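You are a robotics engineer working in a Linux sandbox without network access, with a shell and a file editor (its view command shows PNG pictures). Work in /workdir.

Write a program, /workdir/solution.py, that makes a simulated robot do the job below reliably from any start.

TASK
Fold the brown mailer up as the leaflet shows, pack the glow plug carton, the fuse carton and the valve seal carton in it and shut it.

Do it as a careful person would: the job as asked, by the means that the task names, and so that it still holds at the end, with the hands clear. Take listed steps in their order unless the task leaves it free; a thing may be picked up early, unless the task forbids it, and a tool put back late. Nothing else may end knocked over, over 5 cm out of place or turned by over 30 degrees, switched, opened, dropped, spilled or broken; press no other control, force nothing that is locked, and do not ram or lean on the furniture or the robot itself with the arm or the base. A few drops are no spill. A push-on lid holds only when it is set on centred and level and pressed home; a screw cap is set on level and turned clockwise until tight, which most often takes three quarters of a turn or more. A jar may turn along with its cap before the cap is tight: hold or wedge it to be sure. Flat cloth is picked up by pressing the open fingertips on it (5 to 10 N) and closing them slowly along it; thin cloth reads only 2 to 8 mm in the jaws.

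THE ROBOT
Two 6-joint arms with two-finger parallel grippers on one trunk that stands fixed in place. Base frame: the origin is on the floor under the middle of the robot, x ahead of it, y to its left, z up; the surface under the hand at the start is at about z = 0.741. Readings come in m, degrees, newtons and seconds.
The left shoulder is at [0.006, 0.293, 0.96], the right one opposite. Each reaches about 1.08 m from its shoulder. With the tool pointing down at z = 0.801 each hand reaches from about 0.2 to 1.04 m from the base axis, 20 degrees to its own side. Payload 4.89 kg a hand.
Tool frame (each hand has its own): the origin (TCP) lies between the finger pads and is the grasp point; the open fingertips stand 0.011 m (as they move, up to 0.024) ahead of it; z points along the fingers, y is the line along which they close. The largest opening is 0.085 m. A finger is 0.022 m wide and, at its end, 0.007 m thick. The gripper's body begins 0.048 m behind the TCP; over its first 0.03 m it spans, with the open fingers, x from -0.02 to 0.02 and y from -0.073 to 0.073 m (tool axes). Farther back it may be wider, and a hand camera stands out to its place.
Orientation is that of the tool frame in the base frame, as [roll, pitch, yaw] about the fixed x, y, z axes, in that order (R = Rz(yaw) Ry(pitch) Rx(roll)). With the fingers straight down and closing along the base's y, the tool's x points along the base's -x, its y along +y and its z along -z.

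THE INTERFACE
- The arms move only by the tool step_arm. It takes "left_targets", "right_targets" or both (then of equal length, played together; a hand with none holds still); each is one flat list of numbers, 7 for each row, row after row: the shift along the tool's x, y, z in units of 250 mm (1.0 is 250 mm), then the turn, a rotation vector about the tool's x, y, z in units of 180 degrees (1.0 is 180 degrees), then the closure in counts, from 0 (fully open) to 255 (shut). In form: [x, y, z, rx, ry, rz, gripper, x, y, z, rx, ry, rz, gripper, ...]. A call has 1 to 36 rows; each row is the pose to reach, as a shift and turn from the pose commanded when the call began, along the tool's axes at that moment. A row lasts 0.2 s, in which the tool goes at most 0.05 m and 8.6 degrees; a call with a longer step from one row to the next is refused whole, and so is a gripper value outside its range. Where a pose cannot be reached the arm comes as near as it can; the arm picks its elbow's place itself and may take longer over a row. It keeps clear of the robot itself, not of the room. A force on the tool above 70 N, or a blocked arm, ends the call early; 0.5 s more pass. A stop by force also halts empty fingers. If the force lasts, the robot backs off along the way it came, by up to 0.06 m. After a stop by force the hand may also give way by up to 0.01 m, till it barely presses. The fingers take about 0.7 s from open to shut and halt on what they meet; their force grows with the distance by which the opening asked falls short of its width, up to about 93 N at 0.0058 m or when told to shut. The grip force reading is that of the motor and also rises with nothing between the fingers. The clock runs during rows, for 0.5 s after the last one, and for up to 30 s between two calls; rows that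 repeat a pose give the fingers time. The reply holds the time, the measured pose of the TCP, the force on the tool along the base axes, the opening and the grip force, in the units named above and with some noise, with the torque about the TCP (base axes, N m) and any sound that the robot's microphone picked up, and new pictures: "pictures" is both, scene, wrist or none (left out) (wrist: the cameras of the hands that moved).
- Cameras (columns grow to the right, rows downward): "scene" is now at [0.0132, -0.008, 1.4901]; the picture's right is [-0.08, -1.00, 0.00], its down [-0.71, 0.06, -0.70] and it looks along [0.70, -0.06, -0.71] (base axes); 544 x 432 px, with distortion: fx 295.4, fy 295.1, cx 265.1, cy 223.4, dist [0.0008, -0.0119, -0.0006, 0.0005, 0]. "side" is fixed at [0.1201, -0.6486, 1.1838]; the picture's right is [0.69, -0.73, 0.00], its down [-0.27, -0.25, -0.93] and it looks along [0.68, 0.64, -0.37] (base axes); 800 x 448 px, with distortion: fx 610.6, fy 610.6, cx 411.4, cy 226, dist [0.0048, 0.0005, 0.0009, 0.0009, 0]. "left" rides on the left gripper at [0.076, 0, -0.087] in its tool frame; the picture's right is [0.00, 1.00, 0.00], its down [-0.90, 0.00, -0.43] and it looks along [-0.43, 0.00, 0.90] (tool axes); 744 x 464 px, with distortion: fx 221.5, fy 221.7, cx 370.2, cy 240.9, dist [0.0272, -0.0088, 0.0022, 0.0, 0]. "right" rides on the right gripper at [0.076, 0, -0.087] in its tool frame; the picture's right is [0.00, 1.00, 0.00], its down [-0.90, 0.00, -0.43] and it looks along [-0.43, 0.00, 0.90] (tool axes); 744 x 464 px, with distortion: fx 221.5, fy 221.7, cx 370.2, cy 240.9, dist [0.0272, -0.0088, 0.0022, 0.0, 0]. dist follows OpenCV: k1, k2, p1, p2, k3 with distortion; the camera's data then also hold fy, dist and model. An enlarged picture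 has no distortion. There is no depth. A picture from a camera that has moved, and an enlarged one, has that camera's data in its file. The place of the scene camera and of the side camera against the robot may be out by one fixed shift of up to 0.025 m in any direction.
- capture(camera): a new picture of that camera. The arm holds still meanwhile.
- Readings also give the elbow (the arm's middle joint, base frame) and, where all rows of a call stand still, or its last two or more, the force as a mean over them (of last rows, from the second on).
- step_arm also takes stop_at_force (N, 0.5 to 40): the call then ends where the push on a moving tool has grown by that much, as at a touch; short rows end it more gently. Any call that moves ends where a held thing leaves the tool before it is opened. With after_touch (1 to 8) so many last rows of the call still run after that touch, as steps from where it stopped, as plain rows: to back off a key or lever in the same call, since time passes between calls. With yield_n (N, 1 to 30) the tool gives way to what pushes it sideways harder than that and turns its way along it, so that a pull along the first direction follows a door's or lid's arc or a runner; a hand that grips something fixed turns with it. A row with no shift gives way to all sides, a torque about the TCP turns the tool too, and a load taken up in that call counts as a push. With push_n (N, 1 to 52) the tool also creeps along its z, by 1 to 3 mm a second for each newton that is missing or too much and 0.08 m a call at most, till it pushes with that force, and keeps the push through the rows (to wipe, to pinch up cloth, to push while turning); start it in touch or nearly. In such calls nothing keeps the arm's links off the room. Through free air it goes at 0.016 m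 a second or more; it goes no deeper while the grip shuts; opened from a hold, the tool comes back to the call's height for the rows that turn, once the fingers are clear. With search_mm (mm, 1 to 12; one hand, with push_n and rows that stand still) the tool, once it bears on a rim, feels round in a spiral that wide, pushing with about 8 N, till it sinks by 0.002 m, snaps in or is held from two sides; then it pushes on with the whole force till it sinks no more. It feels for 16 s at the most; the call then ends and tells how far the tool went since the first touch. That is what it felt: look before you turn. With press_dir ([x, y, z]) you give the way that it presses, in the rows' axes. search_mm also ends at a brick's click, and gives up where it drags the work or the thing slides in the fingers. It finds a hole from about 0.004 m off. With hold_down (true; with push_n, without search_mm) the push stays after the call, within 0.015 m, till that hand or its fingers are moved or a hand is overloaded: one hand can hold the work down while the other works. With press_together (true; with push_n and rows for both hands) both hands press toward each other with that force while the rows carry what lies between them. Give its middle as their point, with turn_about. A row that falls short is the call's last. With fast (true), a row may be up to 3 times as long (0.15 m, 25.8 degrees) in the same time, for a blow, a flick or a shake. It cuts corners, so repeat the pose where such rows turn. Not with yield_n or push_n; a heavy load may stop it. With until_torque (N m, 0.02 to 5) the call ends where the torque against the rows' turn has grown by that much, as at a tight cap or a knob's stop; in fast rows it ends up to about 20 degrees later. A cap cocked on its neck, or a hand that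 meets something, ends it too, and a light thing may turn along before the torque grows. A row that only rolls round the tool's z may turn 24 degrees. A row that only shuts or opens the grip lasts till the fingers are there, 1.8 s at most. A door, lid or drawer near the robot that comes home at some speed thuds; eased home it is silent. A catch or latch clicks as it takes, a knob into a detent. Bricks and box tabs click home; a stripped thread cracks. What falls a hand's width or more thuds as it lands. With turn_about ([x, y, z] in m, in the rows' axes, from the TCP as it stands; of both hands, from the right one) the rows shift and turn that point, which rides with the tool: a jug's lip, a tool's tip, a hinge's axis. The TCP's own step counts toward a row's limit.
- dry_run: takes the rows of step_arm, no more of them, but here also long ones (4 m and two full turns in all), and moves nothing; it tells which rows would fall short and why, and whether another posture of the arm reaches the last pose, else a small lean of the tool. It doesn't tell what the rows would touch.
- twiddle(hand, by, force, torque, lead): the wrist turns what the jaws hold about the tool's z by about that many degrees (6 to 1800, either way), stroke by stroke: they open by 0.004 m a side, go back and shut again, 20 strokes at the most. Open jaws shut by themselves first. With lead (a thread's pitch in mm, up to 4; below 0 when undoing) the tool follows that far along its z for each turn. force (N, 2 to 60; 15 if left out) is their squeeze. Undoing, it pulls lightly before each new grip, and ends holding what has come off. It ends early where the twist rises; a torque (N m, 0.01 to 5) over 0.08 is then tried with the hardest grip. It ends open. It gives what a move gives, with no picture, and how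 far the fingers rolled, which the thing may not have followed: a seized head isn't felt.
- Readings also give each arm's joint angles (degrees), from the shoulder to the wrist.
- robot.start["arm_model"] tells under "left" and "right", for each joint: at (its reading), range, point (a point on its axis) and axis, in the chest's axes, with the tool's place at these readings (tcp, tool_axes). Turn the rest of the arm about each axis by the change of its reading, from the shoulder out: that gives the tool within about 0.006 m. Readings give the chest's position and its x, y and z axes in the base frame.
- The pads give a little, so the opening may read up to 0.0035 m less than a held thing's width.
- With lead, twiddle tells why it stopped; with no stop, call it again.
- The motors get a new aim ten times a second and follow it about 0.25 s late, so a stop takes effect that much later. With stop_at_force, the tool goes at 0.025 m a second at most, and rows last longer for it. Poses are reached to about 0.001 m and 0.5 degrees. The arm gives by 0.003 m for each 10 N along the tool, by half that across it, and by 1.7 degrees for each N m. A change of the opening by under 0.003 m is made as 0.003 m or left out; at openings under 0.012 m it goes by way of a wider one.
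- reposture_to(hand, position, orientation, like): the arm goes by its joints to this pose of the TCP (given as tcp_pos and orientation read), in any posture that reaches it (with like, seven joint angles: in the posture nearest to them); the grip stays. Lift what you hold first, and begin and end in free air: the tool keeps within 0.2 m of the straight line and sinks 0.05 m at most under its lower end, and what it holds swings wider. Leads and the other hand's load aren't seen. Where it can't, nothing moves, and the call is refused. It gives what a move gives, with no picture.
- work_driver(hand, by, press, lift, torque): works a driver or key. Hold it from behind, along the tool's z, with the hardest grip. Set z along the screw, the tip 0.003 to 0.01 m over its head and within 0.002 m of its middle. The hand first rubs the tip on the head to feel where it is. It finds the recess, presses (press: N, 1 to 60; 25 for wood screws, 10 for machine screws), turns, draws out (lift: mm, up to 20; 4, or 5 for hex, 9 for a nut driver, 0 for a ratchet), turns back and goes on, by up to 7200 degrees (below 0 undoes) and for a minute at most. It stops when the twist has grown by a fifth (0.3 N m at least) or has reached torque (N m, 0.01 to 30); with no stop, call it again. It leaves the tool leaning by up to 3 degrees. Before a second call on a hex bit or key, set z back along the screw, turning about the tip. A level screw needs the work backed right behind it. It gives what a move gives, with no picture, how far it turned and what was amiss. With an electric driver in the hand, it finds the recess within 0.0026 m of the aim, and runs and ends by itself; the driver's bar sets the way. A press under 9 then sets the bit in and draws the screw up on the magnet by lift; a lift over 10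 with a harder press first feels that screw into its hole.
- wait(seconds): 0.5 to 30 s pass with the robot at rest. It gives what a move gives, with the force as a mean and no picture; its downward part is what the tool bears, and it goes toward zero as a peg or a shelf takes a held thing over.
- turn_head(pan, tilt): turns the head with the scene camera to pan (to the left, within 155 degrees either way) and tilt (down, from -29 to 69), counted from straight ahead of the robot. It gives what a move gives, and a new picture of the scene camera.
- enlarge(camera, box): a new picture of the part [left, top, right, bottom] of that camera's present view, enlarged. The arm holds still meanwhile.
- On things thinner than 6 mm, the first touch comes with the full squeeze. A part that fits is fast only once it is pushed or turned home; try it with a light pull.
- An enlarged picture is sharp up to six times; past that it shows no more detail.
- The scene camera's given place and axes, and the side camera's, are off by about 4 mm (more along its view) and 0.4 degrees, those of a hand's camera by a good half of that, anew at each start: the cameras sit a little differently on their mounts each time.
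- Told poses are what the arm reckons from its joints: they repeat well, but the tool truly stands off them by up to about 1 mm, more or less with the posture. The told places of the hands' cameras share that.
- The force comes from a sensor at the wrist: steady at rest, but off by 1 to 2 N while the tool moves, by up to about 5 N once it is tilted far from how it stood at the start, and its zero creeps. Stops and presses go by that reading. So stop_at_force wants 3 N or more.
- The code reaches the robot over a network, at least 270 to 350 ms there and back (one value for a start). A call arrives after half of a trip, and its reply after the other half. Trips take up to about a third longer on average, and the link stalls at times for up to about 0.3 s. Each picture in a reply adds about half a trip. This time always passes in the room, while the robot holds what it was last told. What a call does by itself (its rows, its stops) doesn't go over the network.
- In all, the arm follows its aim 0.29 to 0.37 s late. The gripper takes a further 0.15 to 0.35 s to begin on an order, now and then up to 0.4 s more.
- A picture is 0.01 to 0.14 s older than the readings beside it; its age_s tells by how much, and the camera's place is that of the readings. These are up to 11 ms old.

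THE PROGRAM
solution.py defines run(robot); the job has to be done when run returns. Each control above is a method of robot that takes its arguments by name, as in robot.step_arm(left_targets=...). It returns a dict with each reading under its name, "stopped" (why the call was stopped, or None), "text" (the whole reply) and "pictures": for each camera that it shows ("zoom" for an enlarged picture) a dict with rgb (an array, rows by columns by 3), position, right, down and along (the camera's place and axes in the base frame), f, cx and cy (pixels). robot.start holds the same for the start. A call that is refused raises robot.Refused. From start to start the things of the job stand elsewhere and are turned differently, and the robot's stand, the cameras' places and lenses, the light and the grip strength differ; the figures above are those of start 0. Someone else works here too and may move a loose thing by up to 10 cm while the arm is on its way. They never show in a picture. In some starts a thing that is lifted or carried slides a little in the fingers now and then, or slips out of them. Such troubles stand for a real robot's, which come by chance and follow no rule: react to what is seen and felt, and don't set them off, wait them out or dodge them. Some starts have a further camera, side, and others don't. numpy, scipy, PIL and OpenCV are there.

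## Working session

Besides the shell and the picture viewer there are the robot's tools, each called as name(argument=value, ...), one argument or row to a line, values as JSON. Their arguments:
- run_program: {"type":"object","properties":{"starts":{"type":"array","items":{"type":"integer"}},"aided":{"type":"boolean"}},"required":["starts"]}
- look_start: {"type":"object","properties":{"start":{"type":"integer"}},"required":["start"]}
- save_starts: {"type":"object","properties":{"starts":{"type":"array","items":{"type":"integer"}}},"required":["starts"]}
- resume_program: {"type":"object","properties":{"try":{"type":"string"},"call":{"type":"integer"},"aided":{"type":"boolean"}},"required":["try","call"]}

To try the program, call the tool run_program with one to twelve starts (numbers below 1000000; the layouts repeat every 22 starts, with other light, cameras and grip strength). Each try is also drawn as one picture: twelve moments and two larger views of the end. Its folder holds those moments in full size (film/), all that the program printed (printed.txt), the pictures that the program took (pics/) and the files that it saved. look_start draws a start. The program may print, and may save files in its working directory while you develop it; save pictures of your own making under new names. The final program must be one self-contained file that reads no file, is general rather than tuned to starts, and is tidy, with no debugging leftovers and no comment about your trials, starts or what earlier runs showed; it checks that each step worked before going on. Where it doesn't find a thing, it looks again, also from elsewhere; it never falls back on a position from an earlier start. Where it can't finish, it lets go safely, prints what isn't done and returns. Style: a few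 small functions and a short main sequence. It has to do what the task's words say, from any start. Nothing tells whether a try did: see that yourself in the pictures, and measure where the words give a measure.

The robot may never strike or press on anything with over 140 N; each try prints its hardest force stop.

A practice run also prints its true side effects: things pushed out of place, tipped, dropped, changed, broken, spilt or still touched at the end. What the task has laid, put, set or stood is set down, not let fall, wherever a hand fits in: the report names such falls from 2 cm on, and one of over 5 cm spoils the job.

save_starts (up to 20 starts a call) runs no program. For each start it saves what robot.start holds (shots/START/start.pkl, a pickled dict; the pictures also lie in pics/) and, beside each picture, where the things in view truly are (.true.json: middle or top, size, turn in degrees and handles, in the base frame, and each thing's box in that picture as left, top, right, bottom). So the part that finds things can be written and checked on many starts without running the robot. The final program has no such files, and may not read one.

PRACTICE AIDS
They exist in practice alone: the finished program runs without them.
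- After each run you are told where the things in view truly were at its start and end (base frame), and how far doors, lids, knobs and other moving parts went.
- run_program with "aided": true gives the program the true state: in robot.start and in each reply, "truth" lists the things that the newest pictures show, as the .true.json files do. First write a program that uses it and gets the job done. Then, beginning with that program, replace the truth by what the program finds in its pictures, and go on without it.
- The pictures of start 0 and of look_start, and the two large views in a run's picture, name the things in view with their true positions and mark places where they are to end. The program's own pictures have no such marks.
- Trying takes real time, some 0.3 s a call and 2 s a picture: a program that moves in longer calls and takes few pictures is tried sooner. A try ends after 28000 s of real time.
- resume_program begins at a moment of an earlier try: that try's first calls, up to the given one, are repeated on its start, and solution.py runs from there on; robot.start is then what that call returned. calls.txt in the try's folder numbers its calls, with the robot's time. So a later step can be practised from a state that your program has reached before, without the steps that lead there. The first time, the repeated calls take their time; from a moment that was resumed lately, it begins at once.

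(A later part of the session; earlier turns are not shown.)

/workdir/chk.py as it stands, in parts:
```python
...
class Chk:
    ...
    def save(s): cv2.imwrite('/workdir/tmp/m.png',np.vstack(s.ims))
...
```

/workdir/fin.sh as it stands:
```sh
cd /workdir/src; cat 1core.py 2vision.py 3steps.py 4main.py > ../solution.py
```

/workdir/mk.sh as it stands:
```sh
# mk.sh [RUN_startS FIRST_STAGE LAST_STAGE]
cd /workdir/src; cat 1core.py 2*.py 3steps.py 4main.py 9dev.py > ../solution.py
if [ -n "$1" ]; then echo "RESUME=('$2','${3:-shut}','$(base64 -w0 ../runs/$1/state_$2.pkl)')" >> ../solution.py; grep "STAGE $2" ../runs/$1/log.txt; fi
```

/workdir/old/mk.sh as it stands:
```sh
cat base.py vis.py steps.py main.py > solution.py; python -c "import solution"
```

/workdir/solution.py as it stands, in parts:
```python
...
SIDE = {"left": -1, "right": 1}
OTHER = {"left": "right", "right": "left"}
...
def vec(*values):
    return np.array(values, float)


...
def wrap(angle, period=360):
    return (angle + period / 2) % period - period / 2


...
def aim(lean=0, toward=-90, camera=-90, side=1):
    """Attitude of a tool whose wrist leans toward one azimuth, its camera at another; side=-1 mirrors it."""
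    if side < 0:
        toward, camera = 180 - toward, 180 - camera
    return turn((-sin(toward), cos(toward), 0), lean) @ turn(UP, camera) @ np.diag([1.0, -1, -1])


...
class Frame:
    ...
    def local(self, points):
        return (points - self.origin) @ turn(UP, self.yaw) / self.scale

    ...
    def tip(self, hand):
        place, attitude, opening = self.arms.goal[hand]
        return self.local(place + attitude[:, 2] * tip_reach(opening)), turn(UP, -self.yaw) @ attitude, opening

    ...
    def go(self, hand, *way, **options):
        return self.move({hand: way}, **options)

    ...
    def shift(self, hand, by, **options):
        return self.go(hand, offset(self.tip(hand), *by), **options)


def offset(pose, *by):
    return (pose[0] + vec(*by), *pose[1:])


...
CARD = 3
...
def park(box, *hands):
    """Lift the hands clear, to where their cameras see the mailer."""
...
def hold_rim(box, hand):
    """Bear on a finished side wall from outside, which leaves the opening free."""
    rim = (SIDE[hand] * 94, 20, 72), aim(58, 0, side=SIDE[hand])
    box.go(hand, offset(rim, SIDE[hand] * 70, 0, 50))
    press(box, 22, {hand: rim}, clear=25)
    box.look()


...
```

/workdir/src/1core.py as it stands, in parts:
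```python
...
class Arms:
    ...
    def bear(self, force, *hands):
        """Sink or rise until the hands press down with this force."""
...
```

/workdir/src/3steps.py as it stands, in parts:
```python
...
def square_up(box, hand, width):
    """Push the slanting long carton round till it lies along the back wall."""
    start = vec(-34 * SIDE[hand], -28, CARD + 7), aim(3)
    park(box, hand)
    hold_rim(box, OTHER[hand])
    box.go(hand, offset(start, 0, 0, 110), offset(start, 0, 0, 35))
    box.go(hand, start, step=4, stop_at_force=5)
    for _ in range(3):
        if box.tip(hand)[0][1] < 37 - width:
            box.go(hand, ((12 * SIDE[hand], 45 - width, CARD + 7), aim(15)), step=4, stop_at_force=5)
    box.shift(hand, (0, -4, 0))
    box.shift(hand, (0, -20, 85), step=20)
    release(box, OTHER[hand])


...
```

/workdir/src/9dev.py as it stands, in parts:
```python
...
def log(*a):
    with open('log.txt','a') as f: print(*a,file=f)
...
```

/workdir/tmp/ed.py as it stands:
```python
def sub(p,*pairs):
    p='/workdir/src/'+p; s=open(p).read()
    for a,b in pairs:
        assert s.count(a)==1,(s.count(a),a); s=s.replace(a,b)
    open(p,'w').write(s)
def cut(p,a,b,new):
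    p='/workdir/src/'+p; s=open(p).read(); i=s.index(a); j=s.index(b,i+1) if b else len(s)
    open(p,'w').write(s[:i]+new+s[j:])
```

```bash
cd /workdir && sed -n 272,322p runs/114_start600002/calls.txt | tr '\n' ';'; echo; ls runs/114_start600002/pics/*.png | sed 's/.*\///' | awk -F_ '$1>=279 && $1<=370' | tr '\n' ' '; python3 - <<'E'
import glob
from PIL import Image, ImageDraw
fs=[f for f in sorted(glob.glob('runs/114_start600002/pics/*_zoom.png')) if 280<int(f.split('/')[-1][:3])<450]
W,H=540,430
M=Image.new('RGB',(W*3,H*2))
for i,f in enumerate(fs):
    im=Image.open(f).convert('RGB').resize((W,H)); ImageDraw.Draw(im).text((4,4),f.split('/')[-1],fill=(255,0,0)); M.paste(im,(W*(i%3),H*(i//3)))
M.save('tmp/m600002b.png')
E
```

```text
272 570.5 s capture;273 571.1 s capture;274 573.7 s step_arm;275 575.3 s step_arm;276 576.9 s step_arm;277 579.6 s step_arm;278 580.0 s enlarge;279 580.5 s capture;280 581.0 s capture;281 583.8 s step_arm;282 584.1 s capture;283 584.6 s capture;284 585.1 s capture;285 590.4 s step_arm;286 590.8 s capture;287 592.9 s step_arm;288 595.1 s step_arm;289 597.7 s step_arm;290 599.7 s step_arm;291 601.5 s step_arm;292 603.3 s step_arm;293 605.2 s step_arm;294 607.6 s step_arm;295 609.5 s step_arm;296 611.7 s step_arm;297 613.5 s step_arm;298 616.0 s step_arm;299 617.8 s step_arm;300 619.4 s step_arm;301 621.8 s step_arm;302 626.4 s step_arm;303 626.7 s enlarge;304 627.2 s capture;305 627.7 s capture;306 629.8 s step_arm;307 632.7 s step_arm;308 634.9 s step_arm;309 637.5 s step_arm;310 638.9 s step_arm;311 640.4 s step_arm;312 642.0 s step_arm;313 644.0 s step_arm;314 647.2 s step_arm;315 650.0 s step_arm;316 651.8 s step_arm;317 653.8 s step_arm;318 655.2 s step_arm;319 656.4 s step_arm;320 656.7 s enlarge;321 657.2 s capture;322 657.7 s capture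;
279_zoom.png 280_left.png 281_right.png 282_zoom.png 283_left.png 284_right.png 314_zoom.png 315_left.png 316_right.png 322_zoom.png 323_left.png 324_right.png 326_scene.png 327_left.png 328_right.png 330_left.png 348_zoom.png 349_left.png 350_right.png 366_zoom.png 367_left.png 368_right.png 
```

View /workdir/tmp/m600002b.png

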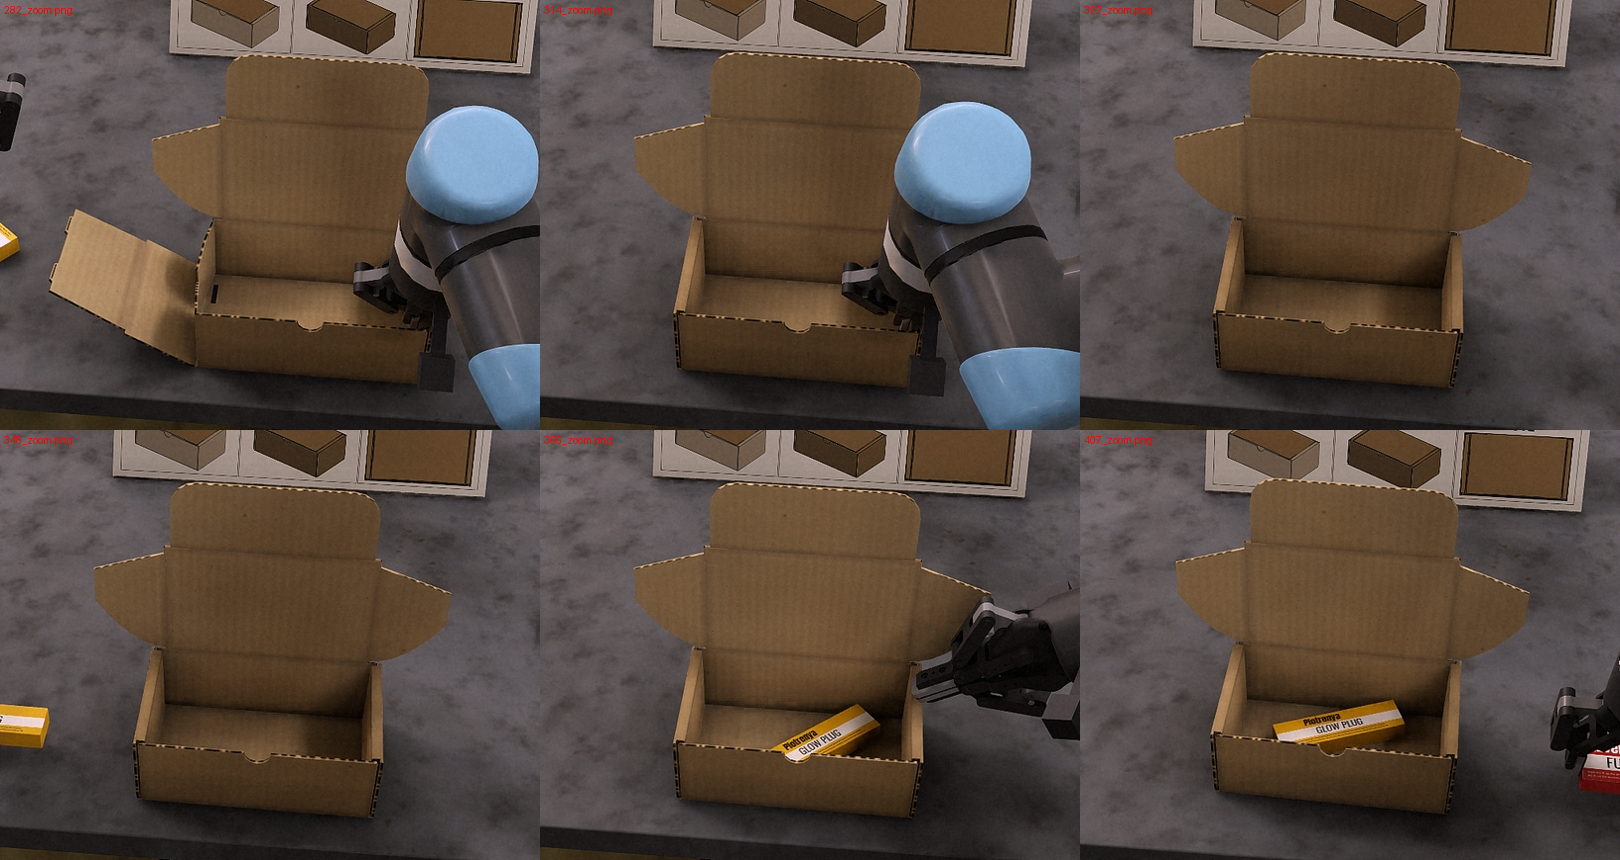

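```bash
cd /workdir && cat src/1core.py src/4main.py src/9dev.py; cat lg.sh
```

```text
"""Fold the brown mailer, pack the three cartons in it and shut it.

Lengths are in millimetres, angles in degrees and forces in newtons. A thing's own axes are
u (to the right), v (away from the robot, toward the mailer's lid) and z (up from the table).
"""
import contextlib
import copy
import re

import cv2
import numpy as np
from scipy.ndimage import maximum_filter1d
from scipy.spatial.distance import cdist
from scipy.spatial.transform import Rotation

HANDS = ("left", "right")
SIDE = {"left": -1, "right": 1}
OTHER = {"left": "right", "right": "left"}
UP = (0, 0, 1)
ARM_BASE = {"left": (60, 420), "right": (60, -420)}
WRIST_REACH = 880
TABLE_HEIGHT = 741


class Unfinished(Exception):
    """A part of the job could not be done."""


# ---------------------------------------------------------------- geometry

def vec(*values):
    return np.array(values, float)


def unit(vectors):
    return vectors / (np.linalg.norm(vectors, axis=-1, keepdims=True) + 1e-9)


def sin(angle):
    return np.sin(np.radians(angle))


def cos(angle):
    return np.cos(np.radians(angle))


def wrap(angle, period=360):
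    return (angle + period / 2) % period - period / 2


def turn(axis, angle):
    return cv2.Rodrigues(np.radians(angle) * vec(*axis))[0]


def aim(lean=0, toward=-90, camera=-90, side=1):
    """Attitude of a tool whose wrist leans toward one azimuth, its camera at another; side=-1 mirrors it."""
    if side < 0:
        toward, camera = 180 - toward, 180 - camera
    return turn((-sin(toward), cos(toward), 0), lean) @ turn(UP, camera) @ np.diag([1.0, -1, -1])


def tip_reach(opening):
    """How far the fingertips stand ahead of the TCP."""
    return np.sqrt(56.7 ** 2 - (opening / 2 - 6.4) ** 2) - 32.3


def tip_radius(attitude, direction=UP):
    """How far a fingertip's corner stands out from its middle in a direction."""
    return np.abs(vec(*direction) @ attitude) @ (11, 6.5, 0)


def wrist(pose, behind=242):
    return pose[0] - behind * pose[1][:, 2]


def spare_reach(hand, pose):
    return WRIST_REACH - np.linalg.norm(wrist(pose)[:2] - ARM_BASE[hand])


def subdivide(pose, way, step):
    """Poses along a way, each within one row of the one before."""
    path = []
    for goal in way:
        shift, spin = goal[0] - pose[0], Rotation.from_matrix(pose[1].T @ goal[1]).as_rotvec(degrees=True)
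        count = int(np.ceil(max(1, np.linalg.norm(shift) / step, np.linalg.norm(spin) / 8.01)))
        for k in np.arange(1, count + 1) / count:
            path.append((pose[0] + k * shift, pose[1] @ turn(spin, k), pose[2] + k * (goal[2] - pose[2])))
        pose = goal
    return path


# ---------------------------------------------------------------- arms

class Arms:
    """Moves the hands through poses (TCP, attitude, opening) given in the base frame."""

    def __init__(self, robot):
        self.robot, self.reading, self.clicks = robot, robot.start, 0
        self.goal = {hand: (*self.measured(hand), np.clip(self.opening(hand), 0, 85)) for hand in HANDS}
        self.unloaded, self.gripped = dict.fromkeys(HANDS, 0), {}
        self.cameras = {name: Camera(self, name) for name in ("scene", *HANDS)}

    def measured(self, hand):
        attitude = Rotation.from_euler("xyz", self.reading[hand + "_orientation"], degrees=True)
        return 1000 * vec(*self.reading[hand + "_tcp_pos"]), attitude.as_matrix()

    def opening(self, hand):
        return 1000 * self.reading[hand + "_gripper_width"]

    def squeeze(self, hand):
        return self.reading[hand + "_grasp_force"]

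    def holds(self, hand):
        """Whether a carton is still in the jaws, which close further once it has slipped out."""
        return hand in self.gripped and (self.opening(hand) > self.gripped[hand] - 0.7 or self.squeeze(hand) > 1.5)

    def tare(self, hand):
        self.unloaded[hand] = self.reading[hand + "_ft_force"][2]

    def load(self, hand):
        return self.reading[hand + "_ft_force"][2] - self.unloaded[hand]

    def sync(self, hand):
        self.goal[hand] = (*self.measured(hand), self.goal[hand][2])

    def send(self, batch, **options):
        for hand, path in batch.items():
            origin, axes, _ = self.goal[hand]
            rows = [(*(place - origin) @ axes / 250, *Rotation.from_matrix(axes.T @ attitude).as_rotvec() / np.pi,
                     max(0, round(255 - 3 * opening))) for place, attitude, opening in path]
            options[hand + "_targets"] = np.ravel(rows).tolist()
        self.reading = self.robot.step_arm(**options)
        self.clicks += self.reading["text"].count("click")
        row = re.search(r"row (\d+)", self.reading["stopped"] or "")
        done = int(row.group(1)) if row else len(path)
        self.goal.update({hand: path[done - 1] for hand, path in batch.items()})
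        return done

    def move(self, ways, step=45, **options):
        """Play the hands' ways together; tells whether a touch (stop_at_force) ended them."""
        paths = {hand: subdivide(self.goal[hand], way, step) for hand, way in ways.items()}
        while any(paths.values()):
            paths = {hand: subdivide(self.goal[hand], path, 48) for hand, path in paths.items() if path}
            count = min(36, max(map(len, paths.values())))
            done = self.send({hand: (path + path[-1:] * count)[:count] for hand, path in paths.items()}, **options)
            paths = {hand: path[done:] for hand, path in paths.items()}
            stopped = self.reading["stopped"]
            for hand in HANDS:
                if stopped:
                    paths[hand] = [self.goal[hand]] + paths.get(hand, [])
                if stopped or f"{hand} hand out of reach" in self.reading["text"]:
                    self.sync(hand)
            if stopped and "left the tool" not in stopped:
                if "stop_at_force" in options:
                    return True
                raise Unfinished("a hand met something in its way")
        return False

    def jaws(self, hand, opening):
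        self.move({hand: [(*self.goal[hand][:2], opening)]})

    def bear(self, force, *hands):
        """Sink or rise until the hands press down with this force."""
        for _ in range(4):
            excess = {hand: self.load(hand) - force for hand in hands}
            ways = {hand: [(self.goal[hand][0] + (0, 0, np.clip(0.3 * extra, -4, 6)), *self.goal[hand][1:])]
                    for hand, extra in excess.items() if abs(extra) > 1 + 0.15 * force}
            self.move(ways, step=2)


class Frame:
    """A thing's place on the table. Its poses are (fingertips, attitude, opening) in its own axes."""

    def __init__(self, arms, origin, yaw, scale=1):
        self.arms, self.origin, self.yaw, self.scale = arms, vec(*origin), yaw, scale

    def at(self, points):
        return self.origin + self.scale * np.asarray(points) @ turn(UP, -self.yaw)

    def local(self, points):
        return (points - self.origin) @ turn(UP, self.yaw) / self.scale

    def pose(self, tip, attitude, opening=0):
        attitude = turn(UP, self.yaw) @ attitude
        return self.at(tip) - attitude[:, 2] * tip_reach(opening), attitude, opening

    def tip(self, hand):
        place, attitude, opening = self.arms.goal[hand]
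        return self.local(place + attitude[:, 2] * tip_reach(opening)), turn(UP, -self.yaw) @ attitude, opening

    def move(self, ways, **options):
        return self.arms.move({hand: [self.pose(*pose) for pose in way] for hand, way in ways.items()}, **options)

    def go(self, hand, *way, **options):
        return self.move({hand: way}, **options)

    def sweep(self, hand, path, start, end, rows, **options):
        """Follow the poses that a function gives from one value to another."""
        self.go(hand, *map(path, np.linspace(start, end, rows + 1)[1:]), **options)

    def shift(self, hand, by, **options):
        return self.go(hand, offset(self.tip(hand), *by), **options)


def offset(pose, *by):
    return (pose[0] + vec(*by), *pose[1:])


# ---------------------------------------------------------------- the blank

def strip(u0, u1, v0, v1):
    return [(u0, v0), (u1, v0), (u1, v1), (u0, v1)]


def die_cut():
    """The panels as name: (parent, a point on the crease, the crease's axis, convex outline)."""
    panels = {
        "floor": (None, (0, 0), (0, 0), strip(-98.3, 98.3, -56.5, 56.5)),
        "front wall": ("floor", (0, -56.5), (-1, 0), strip(-95, 95, -125.2, -56.5)),
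        "back wall": ("floor", (0, 56.5), (1, 0), strip(-95, 95, 56.5, 125.2)),
        "lid": ("back wall", (0, 125.2), (1, 0), strip(-88, 88, 125.2, 235.2)),
        "tuck flap": ("lid", (0, 235.2), (1, 0), [(-83, 235.2), (83, 235.2), (83, 280), (77, 291), (63, 297),
                                                  (-63, 297), (-77, 291), (-83, 280)]),
    }
    ear = vec((94.9, 60), (149, 60), (149, 108.5), (124, 123), (94.9, 124.5))
    wing = [(87.2, 127), (112, 136), (135, 152), (149, 172), (149, 206), (87.2, 226)]
    for hand, side in SIDE.items():
        for name, parent, outline in (("front ear", "front wall", ear * (1, -1)), ("back ear", "back wall", ear),
                                      ("outer wall", "floor", strip(98.3, 167.3, -58.5, 58.5)),
                                      ("wall top", hand + " outer wall", strip(167.3, 174, -54, 54)),
                                      ("inner wall", hand + " wall top", strip(174, 242, -52, 52)),
                                      ("lid wing", "lid", wing)):
            panels[f"{hand} {name}"] = (parent, (side * outline[0][0], 0), (0, -side), vec(*outline) * (side, 1))
    return panels


PANELS = die_cut()
SIDE_PARTS = "front ear", "back ear", "outer wall", "wall top", "inner wall"
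CARD = 3
CORNERS = {name: np.insert(vec(*outline), 2, CARD / 2, axis=1) for name, (*_, outline) in PANELS.items()}
OUTLINE = np.vstack([np.linspace(start, end, int(np.linalg.norm(end - start) / 15) + 2)
                     for corners in CORNERS.values() for start, end in zip(corners, np.roll(corners, 1, axis=0))])


def placed(name, folds):
    """Rotation and shift that take a panel from the flat blank to where these folds put it."""
    parent, point, axis, _ = PANELS[name]
    if parent is None:
        return np.eye(3), np.zeros(3)
    rotation, shift = placed(parent, folds)
    point, fold = vec(*point, CARD / 2), turn((*axis, 0), folds.get(name, 0))
    return rotation @ fold, shift + rotation @ (point - fold @ point)


def on_panel(name, points, folds):
    rotation, shift = placed(name, folds)
    return np.asarray(points) @ rotation.T + shift


def behind(name, spot, folds, attitude, gap=0):
    """Pose of shut fingertips against a spot on a panel's outer face."""
    normal = placed(name, folds)[0][:, 2]
    return on_panel(name, (*spot, -gap - tip_radius(attitude, normal)), folds), attitude


# ---------------------------------------------------------------- the job

def survey(box):
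    """Find the blank and the table, and true the cameras on the blank's outline."""
    arms = box.arms
    look_round(arms, box.find_flat, "the mailer")
    hand = "left" if box.origin[1] > 0 else "right"
    box.origin[2] += feel(Frame(arms, box.origin, -90), hand, (0, 0, 0)) - CARD
    release(box, hand)
    views = look_round(arms, lambda views: box.follow(views) > 0.4, "the mailer")
    above = Frame(arms, (min(box.origin[0], 800), *box.origin[1:]), -90)
    above.move({hand: [((SIDE[hand] * 150, 0, 200), aim(15, 0, 0, SIDE[hand]), 85)] * 3 for hand in HANDS})
    views += [arms.cameras[hand].view() for hand in HANDS]
    park(box, *HANDS)
    mounts = [unknown for camera in arms.cameras.values() for unknown in camera.unknowns()]
    box.fit(box.sights(views + box.views()), [(vars(box), "scale", 0.02), *mounts], blurs=(8, 4, 2, 1.5))
    box.table = Table(arms, (610, 0, box.origin[2]), -90)
    look_round(arms, box.table.find, "the table's edge")
    elbow_room = np.clip(box.table.origin[0] - 550, 0, 50)
    box.table.work_at(np.clip(box.origin[1], -elbow_room, elbow_room))
    box.cartons = [Carton(box.table, name) for name in CARTONS]


def raise_walls(box):
    until(lambda: box.folds["back wall"] > 64, lambda: fold_back_wall(box), "the back wall is not raised")
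    until(lambda: box.folds["front wall"] > 62, lambda: fold_front_wall(box), "the front wall is not raised")


def persist(stage, box):
    """Do a stage; after a mishap let go, see how the mailer stands and go on from there."""
    for _ in range(2):
        try:
            return stage(box)
        except Unfinished as mishap:
            print(f"Trying again, since {mishap}.")
        let_go(box, *HANDS)
        look_round(box.arms, lambda views: box.follow(views, box.free_creases(), WIDE) > 0.3, "the mailer")
    stage(box)


def run(robot):
    box = Mailer(Arms(robot), (830, 0, TABLE_HEIGHT))
    job = {"folding the mailer": (survey, clear_way, raise_walls, prepare_sides, close_sides),
           "packing the cartons": (pack,),
           "shutting the mailer": (fold_lid_flaps, shut)}
    try:
        for part in list(job):
            for stage in job[part]:
                persist(stage, box)
            del job[part]
    except (Unfinished, robot.Refused) as trouble:
        print(f"Not done: {', '.join(job)} ({trouble}).")
        with contextlib.suppress(Unfinished, robot.Refused):
            let_go(box, *HANDS)


# ---------------------------------------------------------------- development only
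import pickle, sys, time, traceback
np.set_printoptions(precision=1, suppress=True, linewidth=220)
DEV=dict(call=0,replies=[],worst=np.zeros(3),notes=[])
def short(n): return ''.join(w[0] for w in n.split())
def log(*a):
    with open('log.txt','a') as f: print(*a,file=f)
def where():
    f=sys._getframe(1); out=[]
    while f and f.f_code.co_name not in('run','job'):
        if f.f_code.co_name not in('send','dev_send','move','go','shift','sweep','until','<lambda>','step','shots','jaws','look','dev_follow','dev_find','dev_measure','found','look_round','f'): out.append(f.f_code.co_name)
        f=f.f_back
    return '<'.join(out[:2])
class Counted:
    def __init__(s,robot): s.r=robot; s.start=robot.start; s.Refused=robot.Refused
    def __getattr__(s,n):
        def f(**k):
            r=getattr(s.r,n)(**k); DEV['call']+=1; r['call']=DEV['call']
            if n=='step_arm': DEV['replies']=[]
            elif r.get('pictures'): DEV['replies'].append(r)
            return r
        return f
plain_send=Arms.send
def dev_send(s,batch,**o):
    n=plain_send(s,batch,**o); r=s.reading; B=DEV.get('box'); t=f"{DEV['call']} {r['clock']:.0f}s {where()}"
    for h in HANDS:
        F=vec(*r[h+'_ft_force'])
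        if B is not None and (h in batch or np.abs(F).max()>7):
            p,R=s.measured(h); w=s.opening(h)
            t+=f" | {h[0]} {B.local(p+R[:,2]*tip_reach(w))} F{(F@turn(UP,B.yaw)).round().astype(int)}"+(f' w{w:.1f} g{s.squeeze(h):.1f}' if w>0.5 else '')
    odd=[l[:170] for l in r['text'].split('\n') if not l.startswith(('clock','left_','right_','chest','head','stops so')) and not any(k in l for k in('joints allow','as much as was asked'))]
    if r['stopped']: odd=[l for l in odd if r['stopped'][:30] not in l]+['STOP '+r['stopped'].replace('as much as was asked','ASKED')[:150]]
    log(t,*(['!!']+odd if odd else [])); return n
Arms.send=dev_send
def truth(): return {t['name']:t for r in DEV['replies'][-3:] for t in r.get('truth') or []}
def shots(kind,thing,free=()):
    pics=[{**{k:v for k,v in c.items() if k!='rgb'},'name':n,'png':cv2.imencode('.png',c['rgb'])[1]} for r in DEV['replies'][-3:] for n,c in r['pictures'].items()]
    with open('shots.pkl','ab') as f:
        pickle.dump(dict(kind=kind,call=DEV['call'],where=where(),free=free,truth=truth(),pics=pics,cams={n:(c.cast,c.error) for n,c in thing.arms.cameras.items()},
            prior={k:v for k,v in vars(thing).items() if k not in('arms','cartons','table')}),f)
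def true_pose(T):
    m=T['brown mailer']; a=np.radians(m['yaw']); c=vec(*m['centre']); ang=[]
    for n,t in T.items():
        if 'outer wall' in n or ('wall top' in n and abs(t['centre'][2]-c[2])<0.01):
            d=vec(*t['pivot'])-c; b=np.arctan2(d[1],d[0])+(np.pi if 'left' in n else 0)
            ang.append((b-a+np.pi)%(2*np.pi)-np.pi)
    return c*1000,np.degrees(a+np.clip(np.mean(ang or [0]),-0.008,0.008))
def true_folds(T):
    now={n[13:]:t['now'] for n,t in T.items() if 'now' in t}
    if 'brown mailer' not in T: return now
    F=Frame(None,*true_pose(T))
    def piv(*ends): 
        p=[F.local(vec(*t['pivot'])*1000)[1:] for n,t in T.items() if n.endswith(ends) and 'pivot' in t]; return np.mean(p,0) if p else None
    for n,ends,sg in(('back wall',('back ear','mailer lid'),1),('front wall',('front ear',),-1)):
        p=piv(*ends)
        if n not in now and p is not None: now[n]=np.degrees(np.arctan2(p[1],sg*p[0]-56.5))
    p=piv('wing','tuck flap')
    if 'lid' not in now and p is not None and 'back wall' in now:
        b=now['back wall']; now['lid']=wrap(np.degrees(np.arctan2(p[1]-68.7*sin(b),p[0]-56.5-68.7*cos(b)))-b)
    return now
plain_follow=Mailer.follow
def dev_follow(B,views,creases=(),*rest,**k):
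    DEV['box']=B; shots('box',B,creases); was=B.variant(B.origin); q=plain_follow(B,views,creases,*rest,**k); T=truth(); tf=true_folds(T); e=''
    if 'brown mailer' in T: c,y=true_pose(T); e=vec(*-B.local(c)[:2],wrap(B.yaw-y)); DEV['worst']=np.maximum(DEV['worst'],np.abs(e)*('stage' in DEV))
    log(f"{DEV['call']}    LOOK {where()} q{q:.2f} moved {was.local(B.origin)[:2]} {B.yaw-was.yaw:.1f} err {e}",*[f'{short(n)}={a:.0f}/{tf.get(n,np.nan):.0f}' for n,a in B.folds.items() if n in creases or abs(a-was.folds[n])>4 or abs(a-tf.get(n,a))>(12 if 'top' in n or 'inner' in n else 6.5)])
    if 'brown mailer' in T and len(B.locked)==2:
        F=Frame(None,*true_pose(T)); ins=[f"{n[0]}{F.local(vec(*t['centre'])*1000).round()+(0,0,1.5)} y{wrap(t['yaw']-F.yaw,180):.0f} t{t['tilt']}" for n,t in T.items() if 'carton' in n and abs(F.local(vec(*t['centre'])*1000)[0])<95]
        if ins: log('   inside',*ins)
    return q
Mailer.follow=dev_follow
plain_measure=Carton.measure
def dev_measure(C,views,*rest):
    if len(views)==1: shots('carton',C)
    q=plain_measure(C,views,*rest); t=truth().get(C.name+' carton'); e=''
    if t: e=vec(*C.local(vec(*t['centre'])*1000)[:2],wrap(C.yaw-t['yaw']+90*(C.name!='fuse'),180),*(C.shape-vec(*t['size'])[[0,1,2] if C.name=='fuse' else [1,0,2]]*1000))
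    log('   carton',C.name,DEV['box'].local(C.origin)[:2].round(),round(C.yaw-DEV['box'].yaw),C.shape,f'q{q:.2f} err',e); return q
Carton.measure=dev_measure
plain_area=Carton.area_in
def dev_area(C,*a):
    r=plain_area(C,*a)
    if r>5: log('   carton',C.name,'area in box',round(r))
    return r
Carton.area_in=dev_area
plain_feel=feel
def feel(*a):
    h=plain_feel(*a); log('   felt height',round(h,1)); return h
STAGES='clear_way raise_walls prepare_sides close_sides pack fold_lid_flaps shut'.split()
RESUME=None
def staged(name):
    plain=globals()[name]
    def f(box,*rest):
        A=box.arms; keep=A.robot,A.reading; A.robot=None; A.reading={k:v for k,v in A.reading.items() if k not in('pictures','truth')}
        for c in A.cameras.values(): c.last.rgb=c.last.rgb[...,:0].copy()
        with open(f'state_{name}{2 if DEV.get("stage")==name else ""}.pkl','wb') as out: pickle.dump((DEV['call'],box),out)
        A.robot,A.reading=keep; log(DEV['call'],'==== STAGE',name); DEV['stage']=name
        return plain(box,*rest)
    globals()[name]=f
for _n in STAGES: staged(_n)
import types; _m=sys.modules['sol']=types.ModuleType('sol')
for _n,_c in list(globals().items()):
    if isinstance(_c,type) and _c.__module__==Counted.__module__ and _c is not Counted: _c.__module__='sol'; setattr(_m,_n,_c)
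def resumed(robot):
    import base64
    DEV['call'],box=pickle.loads(base64.b64decode(RESUME[2])); box.arms.robot=robot; assert abs(robot.start.get('clock',0)-box.arms.reading['clock'])<8 or 'clock' not in robot.start; DEV.update(box=box)
    for n in STAGES[STAGES.index(RESUME[0]):STAGES.index(RESUME[1])+1]: persist(globals()[n],box)
job=run
def run(robot):
    try: (resumed if RESUME else job)(Counted(robot))
    except Exception: print(traceback.format_exc()[-700:])
    B=DEV['box']; print(DEV.get('stage'),DEV['call'],DEV['worst'],*[f'{short(n)}={a:.0f}' for n,a in B.folds.items() if abs(a-92)>8 and n!='floor'])
# lg.sh RUN START FROM TO [pattern]
f=$(find /workdir/runs/$1_start$2 -name log.txt); awk -v a=${3:-0} -v b=${4:-99999} '{ if ($1+0>0) n=$1+0; if (n>=a && n<=b) print }' $f | grep -E "${5:-.}" | grep -v "park<[^!]*$" | sed -E 's/\[ +/[/g; s/ +/ /g; s/\. / /g; s/\.\]/]/g' | cut -c1-${6:-210}
```

```bash
cd /workdir && sh mk.sh && wc -l solution.py
```

```text
1579 solution.py
```

run_program(
  starts=[600002],
  aided=true,
)

```text
start 600002: the program ran to its end; ended at 1051 s after 525 calls; force stops 0; side effects: none; picture: runs/115_start600002/film.png
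truly, at the start (base frame, m): brown mailer middle [0.732, -0.018, 0.734], turned -78.0 degrees; glow plug carton middle [0.792, 0.327, 0.741], turned 47.0 degrees; brown mailer inside top [0.736, -0.017, 0.735], turned -78.0 degrees; fuse carton middle [0.952, -0.18, 0.74], turned -32.0 degrees; valve seal carton middle [0.854, -0.315, 0.741], turned 163.0 degrees; brown mailer left inner wall middle [0.687, 0.185, 0.734], turned to 0.0 degrees (shut 90.0, open 0.0); brown mailer left wall top middle [0.695, 0.149, 0.734], turned to 0.0 degrees (shut 90.0, open 0.0); brown mailer left front ear middle [0.619, 0.08, 0.734], turned to -0.0 degrees (shut 90.0, open 0.0); brown mailer right front ear middle [0.67, -0.154, 0.734], turned to -0.0 degrees (shut 90.0, open 0.0); brown mailer left outer wall middle [0.704, 0.112, 0.734], turned to -0.0 degrees (shut 90.0, open 0.0); brown mailer right inner wall middle [0.777, -0.221, 0.734], turned to 0.0 degrees (shut 90.0, open 0.0); brown mailer right wall top middle [0.769, -0.185, 0.734], turned to 0.0 degrees (shut 90.0, open 0.0); brown mailer right outer wall middle [0.761, -0.148, 0.734], turned to -0.0 degrees (shut 90.0, open 0.0); brown mailer left back ear middle [0.794, 0.119, 0.734], turned to 0.0 degrees (shut 90.0, open 0.0); brown mailer front wall middle [0.643, -0.037, 0.734], turned to 0.0 degrees (shut 90.0, open 0.0)
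truly, at the end (base frame, m): brown mailer middle [0.691, 0.167, 0.734], turned -91.0 degrees; glow plug carton middle [0.712, 0.166, 0.744], turned -72.0 degrees; brown mailer inside top [0.695, 0.166, 0.735], turned -91.0 degrees; fuse carton middle [0.688, 0.13, 0.754], turned -86.0 degrees; valve seal carton middle [0.687, 0.211, 0.762], turned 179.0 degrees; brown mailer left wall top middle [0.693, 0.262, 0.803], turned to 90.7 degrees (shut 90.0, open 0.0); brown mailer right wall top middle [0.69, 0.071, 0.803], turned to 91.4 degrees (shut 90.0, open 0.0); brown mailer left front ear middle [0.661, 0.262, 0.767], turned to 89.5 degrees (shut 90.0, open 0.0); brown mailer left outer wall middle [0.693, 0.265, 0.769], turned to 89.6 degrees (shut 90.0, open 0.0); brown mailer right front ear middle [0.659, 0.072, 0.767], turned to 89.5 degrees (shut 90.0, open 0.0); brown mailer right outer wall middle [0.69, 0.068, 0.769], turned to 89.6 degrees (shut 90.0, open 0.0); brown mailer left inner wall middle [0.693, 0.258, 0.769], turned to 88.7 degrees (shut 90.0, open 0.0); brown mailer left lid wing middle [0.694, 0.251, 0.775], turned to 95.3 degrees (shut 90.0, open 0.0); brown mailer right inner wall middle [0.69, 0.075, 0.769], turned to 88.0 degrees (shut 90.0, open 0.0); brown mailer right lid wing middle [0.692, 0.082, 0.775], turned to 95.2 degrees (shut 90.0, open 0.0); brown mailer left back ear middle [0.723, 0.261, 0.767], turned to 89.5 degrees (shut 90.0, open 0.0)
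truly, parts that move: brown mailer left inner wall turns from 90 (shut) to 0 (open) degrees: 0 at the start, 0 to 110.5 on the way, 88.7 at the end; brown mailer left wall top turns from 90 (shut) to 0 (open) degrees: 0 at the start, 0 to 94.4 on the way, 90.7 at the end; brown mailer left front ear turns from 90 (shut) to 0 (open) degrees: -0 at the start, -8.3 to 151.7 on the way, 89.5 at the end; brown mailer right front ear turns from 90 (shut) to 0 (open) degrees: -0 at the start, -8.3 to 150.9 on the way, 89.5 at the end; brown mailer left outer wall turns from 90 (shut) to 0 (open) degrees: -0 at the start, -0 to 90.4 on the way, 89.6 at the end; brown mailer right inner wall turns from 90 (shut) to 0 (open) degrees: 0 at the start, 0 to 112 on the way, 88 at the end; brown mailer right wall top turns from 90 (shut) to 0 (open) degrees: 0 at the start, 0 to 94.8 on the way, 91.4 at the end; brown mailer right outer wall turns from 90 (shut) to 0 (open) degrees: -0 at the start, -0 to 90.4 on the way, 89.6 at the end
shut 525 [1.  1.6 0.7]
```

```bash
cd /workdir && sh fin.sh; grep -n "STAGE pack" runs/115_start600002/log.txt; sh lg.sh 115 600002 296 365 'square|set_down|inside|hold_rim|press<hold'; echo; for d in runs/*/; do f=$d/log.txt; [ -f $f ] && grep -c "square_up" $f | tr '\n' ' '; done | tail -c 600
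```

```text
238:279 ==== STAGE pack
315 642s carry<set_down | l [16.8 1 37.1] F[0 0 -2] w32.1 g2.3
316 645s set_down<put_in | l [17.1 1.1 13.3] F[0 0 -1] w32.1 g2.7
317 646s set_down<put_in | l [17 1.2 13.4] F[0 0 -1] w32.1 g2.0
318 648s set_down<put_in | l [17 1.2 9.1] F[0 0 2] w32.1 g3.0
319 650s set_down<put_in | l [16.7 0.8 8.5] F[0 0 2] w38.1 g0.1
320 652s set_down<put_in | l [-5.3 -7.5 88.8] F[0 0 0] w38.1 g0.1
322 658s hold_rim<square_up | r [163.8 19.4 123.3] F[-1 2 0]
323 660s press<hold_rim | r [93.7 19.8 89.7] F[0 3 0]
324 662s press<hold_rim | r [93.6 19.9 75.8] F[-1 1 9]
329 LOOK hold_rim<square_up q0.50 moved [-0.7 -0 ] -0.4 err [-0.8 0.2 0.2]
 inside g[20 2 11.5] y41 t0
330 669s square_up<put_in | l [34.8 -28.9 45.9] F[-1 -1 0] | r [94.9 21.4 74.8] F[0 2 19]
331 672s square_up<put_in | l [34.7 -28.5 11.4] F[0 -1 0] | r [94.7 21.4 74.8] F[0 2 19]
332 674s square_up<put_in | l [29.6 -22.6 10.6] F[-1 0 0] !! STOP stopped in row 4 (left hand): the force on the tool changed by ASKED; the commanded pose now lies on the row's line, as far along as the tool go
333 678s square_up<put_in | l [-12 13.4 10.5] F[0 -1 0]
334 679s square_up<put_in | l [-11.2 9.1 10.3] F[-1 0 0]
335 681s square_up<put_in | l [-12.1 -11.1 95.1] F[-1 0 -1]
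336 683s release<square_up | r [94.8 21.1 104.1] F[-1 3 -1]
 inside g[1 21 11.5] y20 t0

0 0 0 0 0 0 0 0 0 0 0 0 0 0 0 0 0 0 0 0 0 0 0 0 0 0 0 0 0 0 0 0 0 0 0 0 0 0 0 0 0 0 0 0 0 0 0 0 0 0 0 0 0 0 0 0 0 0 0 0 0 0 0 0 0 0 0 0 0 0 0 0 0 0 0 0 0 0 0 0 0 0 0 0 0 0 0 0 0 0 0 0 0 0 0 0 0 0 0 0 4 8 8 8 8 8 8 8 8 8 8 8 8 8 8 8 8 8 0 8 8 8 8 8 8 8 8 8 8 8 8 8 8 8 8 8 8 8 8 8 8 8 8 8 8 0 0 0 8 8 0 8 8 8 8 8 8 8 8 8 9 9 0 9 9 9 9 9 9 9 9 9 9 9 0 0 0 0 0 9 9 9 9 9 9 9 9 9 9 9 9 0 9 0 0 0 10 
```

```bash
cd /workdir && sh mk.sh 115_start600002 pack pack && cat >> solution.py <<'E'
def peek(box,tag):
    r=box.arms.robot.capture(camera='left'); T={t['name']:t for t in r.get('truth') or []}
    t=T.get('glow plug carton')
    log('   PEEK',tag, t and (box.local(vec(*t['centre'])*1000).round(1), round(wrap(t['yaw']-box.yaw,180)), t['tilt'], t['size']))
def square_up(box, hand, width):
    start = vec(-34 * SIDE[hand], -28, CARD + 7), aim(3)
    park(box, hand)
    hold_rim(box, OTHER[hand])
    box.go(hand, offset(start, 0, 0, 110), offset(start, 0, 0, 35))
    box.go(hand, start, step=4, stop_at_force=5)
    for _ in range(3):
        if box.tip(hand)[0][1] < 37 - width:
            box.go(hand, ((12 * SIDE[hand], 45 - width, CARD + 7), aim(15)), step=4, stop_at_force=5)
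            peek(box,'push')
    box.shift(hand, (0, -4, 0))
    peek(box,'back')
    box.shift(hand, (0, -20, 85), step=20)
    peek(box,'up')
    raise ValueError
E
```

```text
279 ==== STAGE pack
```

resume_program(
  try="115_start600002",
  call=279,
  aided=true,
)

```text
start 600002: the program ran to its end; ended at 677 s after 58 calls; force stops 0; side effects: none; picture: runs/116_start600002/film.png
truly, at the start (base frame, m): brown mailer middle [0.732, -0.018, 0.734], turned -78.0 degrees; glow plug carton middle [0.792, 0.327, 0.741], turned 47.0 degrees; brown mailer inside top [0.736, -0.017, 0.735], turned -78.0 degrees; fuse carton middle [0.952, -0.18, 0.74], turned -32.0 degrees; valve seal carton middle [0.854, -0.315, 0.741], turned 163.0 degrees; brown mailer left inner wall middle [0.687, 0.185, 0.734], turned to 0.0 degrees (shut 90.0, open 0.0); brown mailer left wall top middle [0.695, 0.149, 0.734], turned to 0.0 degrees (shut 90.0, open 0.0); brown mailer left front ear middle [0.619, 0.08, 0.734], turned to -0.0 degrees (shut 90.0, open 0.0); brown mailer right front ear middle [0.67, -0.154, 0.734], turned to -0.0 degrees (shut 90.0, open 0.0); brown mailer left outer wall middle [0.704, 0.112, 0.734], turned to -0.0 degrees (shut 90.0, open 0.0); brown mailer right inner wall middle [0.777, -0.221, 0.734], turned to 0.0 degrees (shut 90.0, open 0.0); brown mailer right wall top middle [0.769, -0.185, 0.734], turned to 0.0 degrees (shut 90.0, open 0.0); brown mailer right outer wall middle [0.761, -0.148, 0.734], turned to -0.0 degrees (shut 90.0, open 0.0); brown mailer left back ear middle [0.794, 0.119, 0.734], turned to 0.0 degrees (shut 90.0, open 0.0); brown mailer front wall middle [0.643, -0.037, 0.734], turned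 to 0.0 degrees (shut 90.0, open 0.0)
truly, at the end (base frame, m): brown mailer middle [0.7, 0.003, 0.734], turned -96.0 degrees; glow plug carton middle [0.72, 0.002, 0.744], turned -74.0 degrees; brown mailer inside top [0.704, 0.003, 0.735], turned -96.0 degrees; fuse carton middle [0.745, -0.364, 0.74], turned -93.0 degrees; valve seal carton middle [0.854, -0.315, 0.741], turned 163.0 degrees; brown mailer right wall top middle [0.691, -0.092, 0.803], turned to 92.5 degrees (shut 90.0, open 0.0); brown mailer right outer wall middle [0.691, -0.095, 0.769], turned to 89.6 degrees (shut 90.0, open 0.0); brown mailer right inner wall middle [0.691, -0.088, 0.769], turned to 86.9 degrees (shut 90.0, open 0.0); brown mailer right back ear middle [0.722, -0.095, 0.767], turned to 89.5 degrees (shut 90.0, open 0.0); brown mailer right front ear middle [0.66, -0.089, 0.767], turned to 89.5 degrees (shut 90.0, open 0.0); brown mailer right lid wing middle [0.747, -0.115, 0.858], turned to 1.2 degrees (shut 90.0, open 0.0); brown mailer front wall middle [0.644, 0.009, 0.768], turned to 90.0 degrees (shut 90.0, open 0.0); brown mailer lid middle [0.759, -0.003, 0.858], turned to -0.7 degrees (shut 90.0, open 0.0); brown mailer left wall top middle [0.71, 0.098, 0.803], turned to 93.4 degrees (shut 90.0, open 0.0); brown mailer back wall middle [0.757, -0.003, 0.768], turned to 89.4 degrees (shut 90.0, open 0.0); brown mailer left front ear middle [0.679, 0.101, 0.767], turned to 89.5 degrees (shut 90.0, open 0.0)
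truly, parts that move: brown mailer left inner wall turns from 90 (shut) to 0 (open) degrees: 0 at the start, 0 to 110.5 on the way, 86 at the end; brown mailer left wall top turns from 90 (shut) to 0 (open) degrees: 0 at the start, 0 to 94.4 on the way, 93.4 at the end; brown mailer left front ear turns from 90 (shut) to 0 (open) degrees: -0 at the start, -8.3 to 151.7 on the way, 89.5 at the end; brown mailer right front ear turns from 90 (shut) to 0 (open) degrees: -0 at the start, -8.3 to 150.9 on the way, 89.5 at the end; brown mailer left outer wall turns from 90 (shut) to 0 (open) degrees: -0 at the start, -0 to 90.4 on the way, 89.6 at the end; brown mailer right inner wall turns from 90 (shut) to 0 (open) degrees: 0 at the start, 0 to 112 on the way, 86.9 at the end; brown mailer right wall top turns from 90 (shut) to 0 (open) degrees: 0 at the start, 0 to 94.8 on the way, 92.5 at the end; brown mailer right outer wall turns from 90 (shut) to 0 (open) degrees: -0 at the start, -0 to 90.4 on the way, 89.6 at the end
da: carton.packed, lambda: handle(carton, box, lambda hand: put_in(carton, box, hand)),
                                         ~~~~~~^^^^^^^^^^^^^^^^^^^^^^^^^^^^^^^^^^^^^^^^^^^^^^^^^^^^^
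  File "solution.py", line 1252, in handle
    deliver(hand)
    ~~~~~~~^^^^^^
  File "solution.py", line 1321, in <lambda>
    until(lambda: carton.packed, lambda: handle(carton, box, lambda hand: put_in(carton, box, hand)),
                                                                          ~~~~~~^^^^^^^^^^^^^^^^^^^
  File "solution.py", line 1315, in put_in
    square_up(box, hand, width)
    ~~~~~~~~~^^^^^^^^^^^^^^^^^^
  File "solution.py", line 1599, in square_up
    raise ValueError
ValueError

pack 337 [0.2 1.  0.3] l=-4 tf=0 llw=0 rlw=0
```

```bash
cd /workdir && sh fin.sh; sh lg.sh 116 600002 296 365 'square|PEEK|inside'; ls runs/116_start600002/pics/*left.png | tail -4
```

```text
320 652s hold_rim<square_up | r [163.8 20.2 122.4] F[0 2 0]
327 LOOK hold_rim<square_up q0.52 moved [-1 0.4] -0.2 err [-0.2 0.8 -0.3]
 inside g[20 3 11.5] y41 t0
328 663s square_up<put_in | l [34.7 -28.2 45.9] F[-1 -1 0] | r [97.5 21.1 72.6] F[4 2 17]
329 666s square_up<put_in | l [34.9 -28.2 10.5] F[-1 -1 1] | r [97.5 21.1 72.6] F[4 2 17]
330 668s square_up<put_in | l [27.4 -21.4 10.9] F[-1 0 0] !! STOP stopped in row 5 (left hand): the force on the tool changed by ASKED; the commanded pose now lies on the row's line, as far along as the tool go
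 PEEK push (array([13.6, 8.1, 12.3]), 36, 0, [0.113, 0.032, 0.017])
332 672s square_up<put_in | l [-11.6 13.9 10.1] F[0 -1 0]
 PEEK push (array([-11.8, 42.6, 12.3]), 20, 0, [0.113, 0.032, 0.017])
334 674s square_up<put_in | l [-12.1 9.4 9.9] F[-1 1 -1]
 PEEK back (array([-11.8, 42.6, 12.3]), 20, 0, [0.113, 0.032, 0.017])
336 676s square_up<put_in | l [-11.9 -11.3 94.7] F[-2 0 0]
 PEEK up (array([-11.8, 42.6, 12.3]), 20, 0, [0.113, 0.032, 0.017])
runs/116_start600002/pics/379_left.png
runs/116_start600002/pics/381_left.png
runs/116_start600002/pics/384_left.png
runs/116_start600002/pics/386_left.png
```

```bash
cd /workdir && python3 - <<'E'
import sys; sys.path.insert(0,'tmp')
from ed import *
sub('3steps.py',("""        if box.tip(hand)[0][1] < 37 - width:
""","""        if box.tip(hand)[0][1] < 37 - width:
            box.arms.bear(18, OTHER[hand])
"""),('''"""Push the slanting long carton round till it lies along the back wall."""''','''"""Push the slanting long carton round against the back wall; each stop at a touch eases the holding hand too."""'''))
E
grep -n "stop_at_force" src/*.py | cut -c1-170; sed -n '/^def square_up/,/^def put_in/p' src/3steps.py; sh mk.sh 115_start600002 pack pack
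```

```text
src/1core.py:140:        """Play the hands' ways together; tells whether a touch (stop_at_force) ended them."""
src/1core.py:154:                if "stop_at_force" in options:
src/3steps.py:41:    if not frame.shift(hand, (0, 0, -40), step=2.5, stop_at_force=7):
src/3steps.py:66:            box.shift(hand, (0, 0, -box.tip(hand)[0][2]), step=4, stop_at_force=4)
src/3steps.py:71:            box.shift(hand, -90 * attitude[:, 2], step=5, stop_at_force=30)
src/3steps.py:207:    box.arms.move(ways(*[(place, 1) for place in places]), step=20, stop_at_force=30)
src/3steps.py:491:    if not line.go(hand, offset(hook, 0, 0, 20), hook, step=5, stop_at_force=5) or line.tip(hand)[0][2] < 21:
src/3steps.py:492:        line.shift(hand, (0, -distance, 0), step=10, stop_at_force=8)
src/3steps.py:520:    if carton.go(hand, astride(7, width + 20), step=4, stop_at_force=5):
src/3steps.py:539:    touched = frame.shift(hand, (0, 0, -24), step=3, stop_at_force=4)
src/3steps.py:541:    frame.shift(hand, (0, 0, pose[0][2] - 2 - frame.tip(hand)[0][2]), step=3, stop_at_force=4)
src/3steps.py:604:    box.go(hand, start, step=4, stop_at_force=5)
src/3steps.py:608:            box.go(hand, ((12 * SIDE[hand], 45 - width, CARD + 7), aim(15)), step=4, stop_at_force=5)
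def square_up(box, hand, width):
    """Push the slanting long carton round against the back wall; each stop at a touch eases the holding hand too."""
    start = vec(-34 * SIDE[hand], -28, CARD + 7), aim(3)
    park(box, hand)
    hold_rim(box, OTHER[hand])
    box.go(hand, offset(start, 0, 0, 110), offset(start, 0, 0, 35))
    box.go(hand, start, step=4, stop_at_force=5)
    for _ in range(3):
        if box.tip(hand)[0][1] < 37 - width:
            box.arms.bear(18, OTHER[hand])
            box.go(hand, ((12 * SIDE[hand], 45 - width, CARD + 7), aim(15)), step=4, stop_at_force=5)
    box.shift(hand, (0, -4, 0))
    box.shift(hand, (0, -20, 85), step=20)
    release(box, OTHER[hand])


def put_in(carton, box, hand):
279 ==== STAGE pack
```

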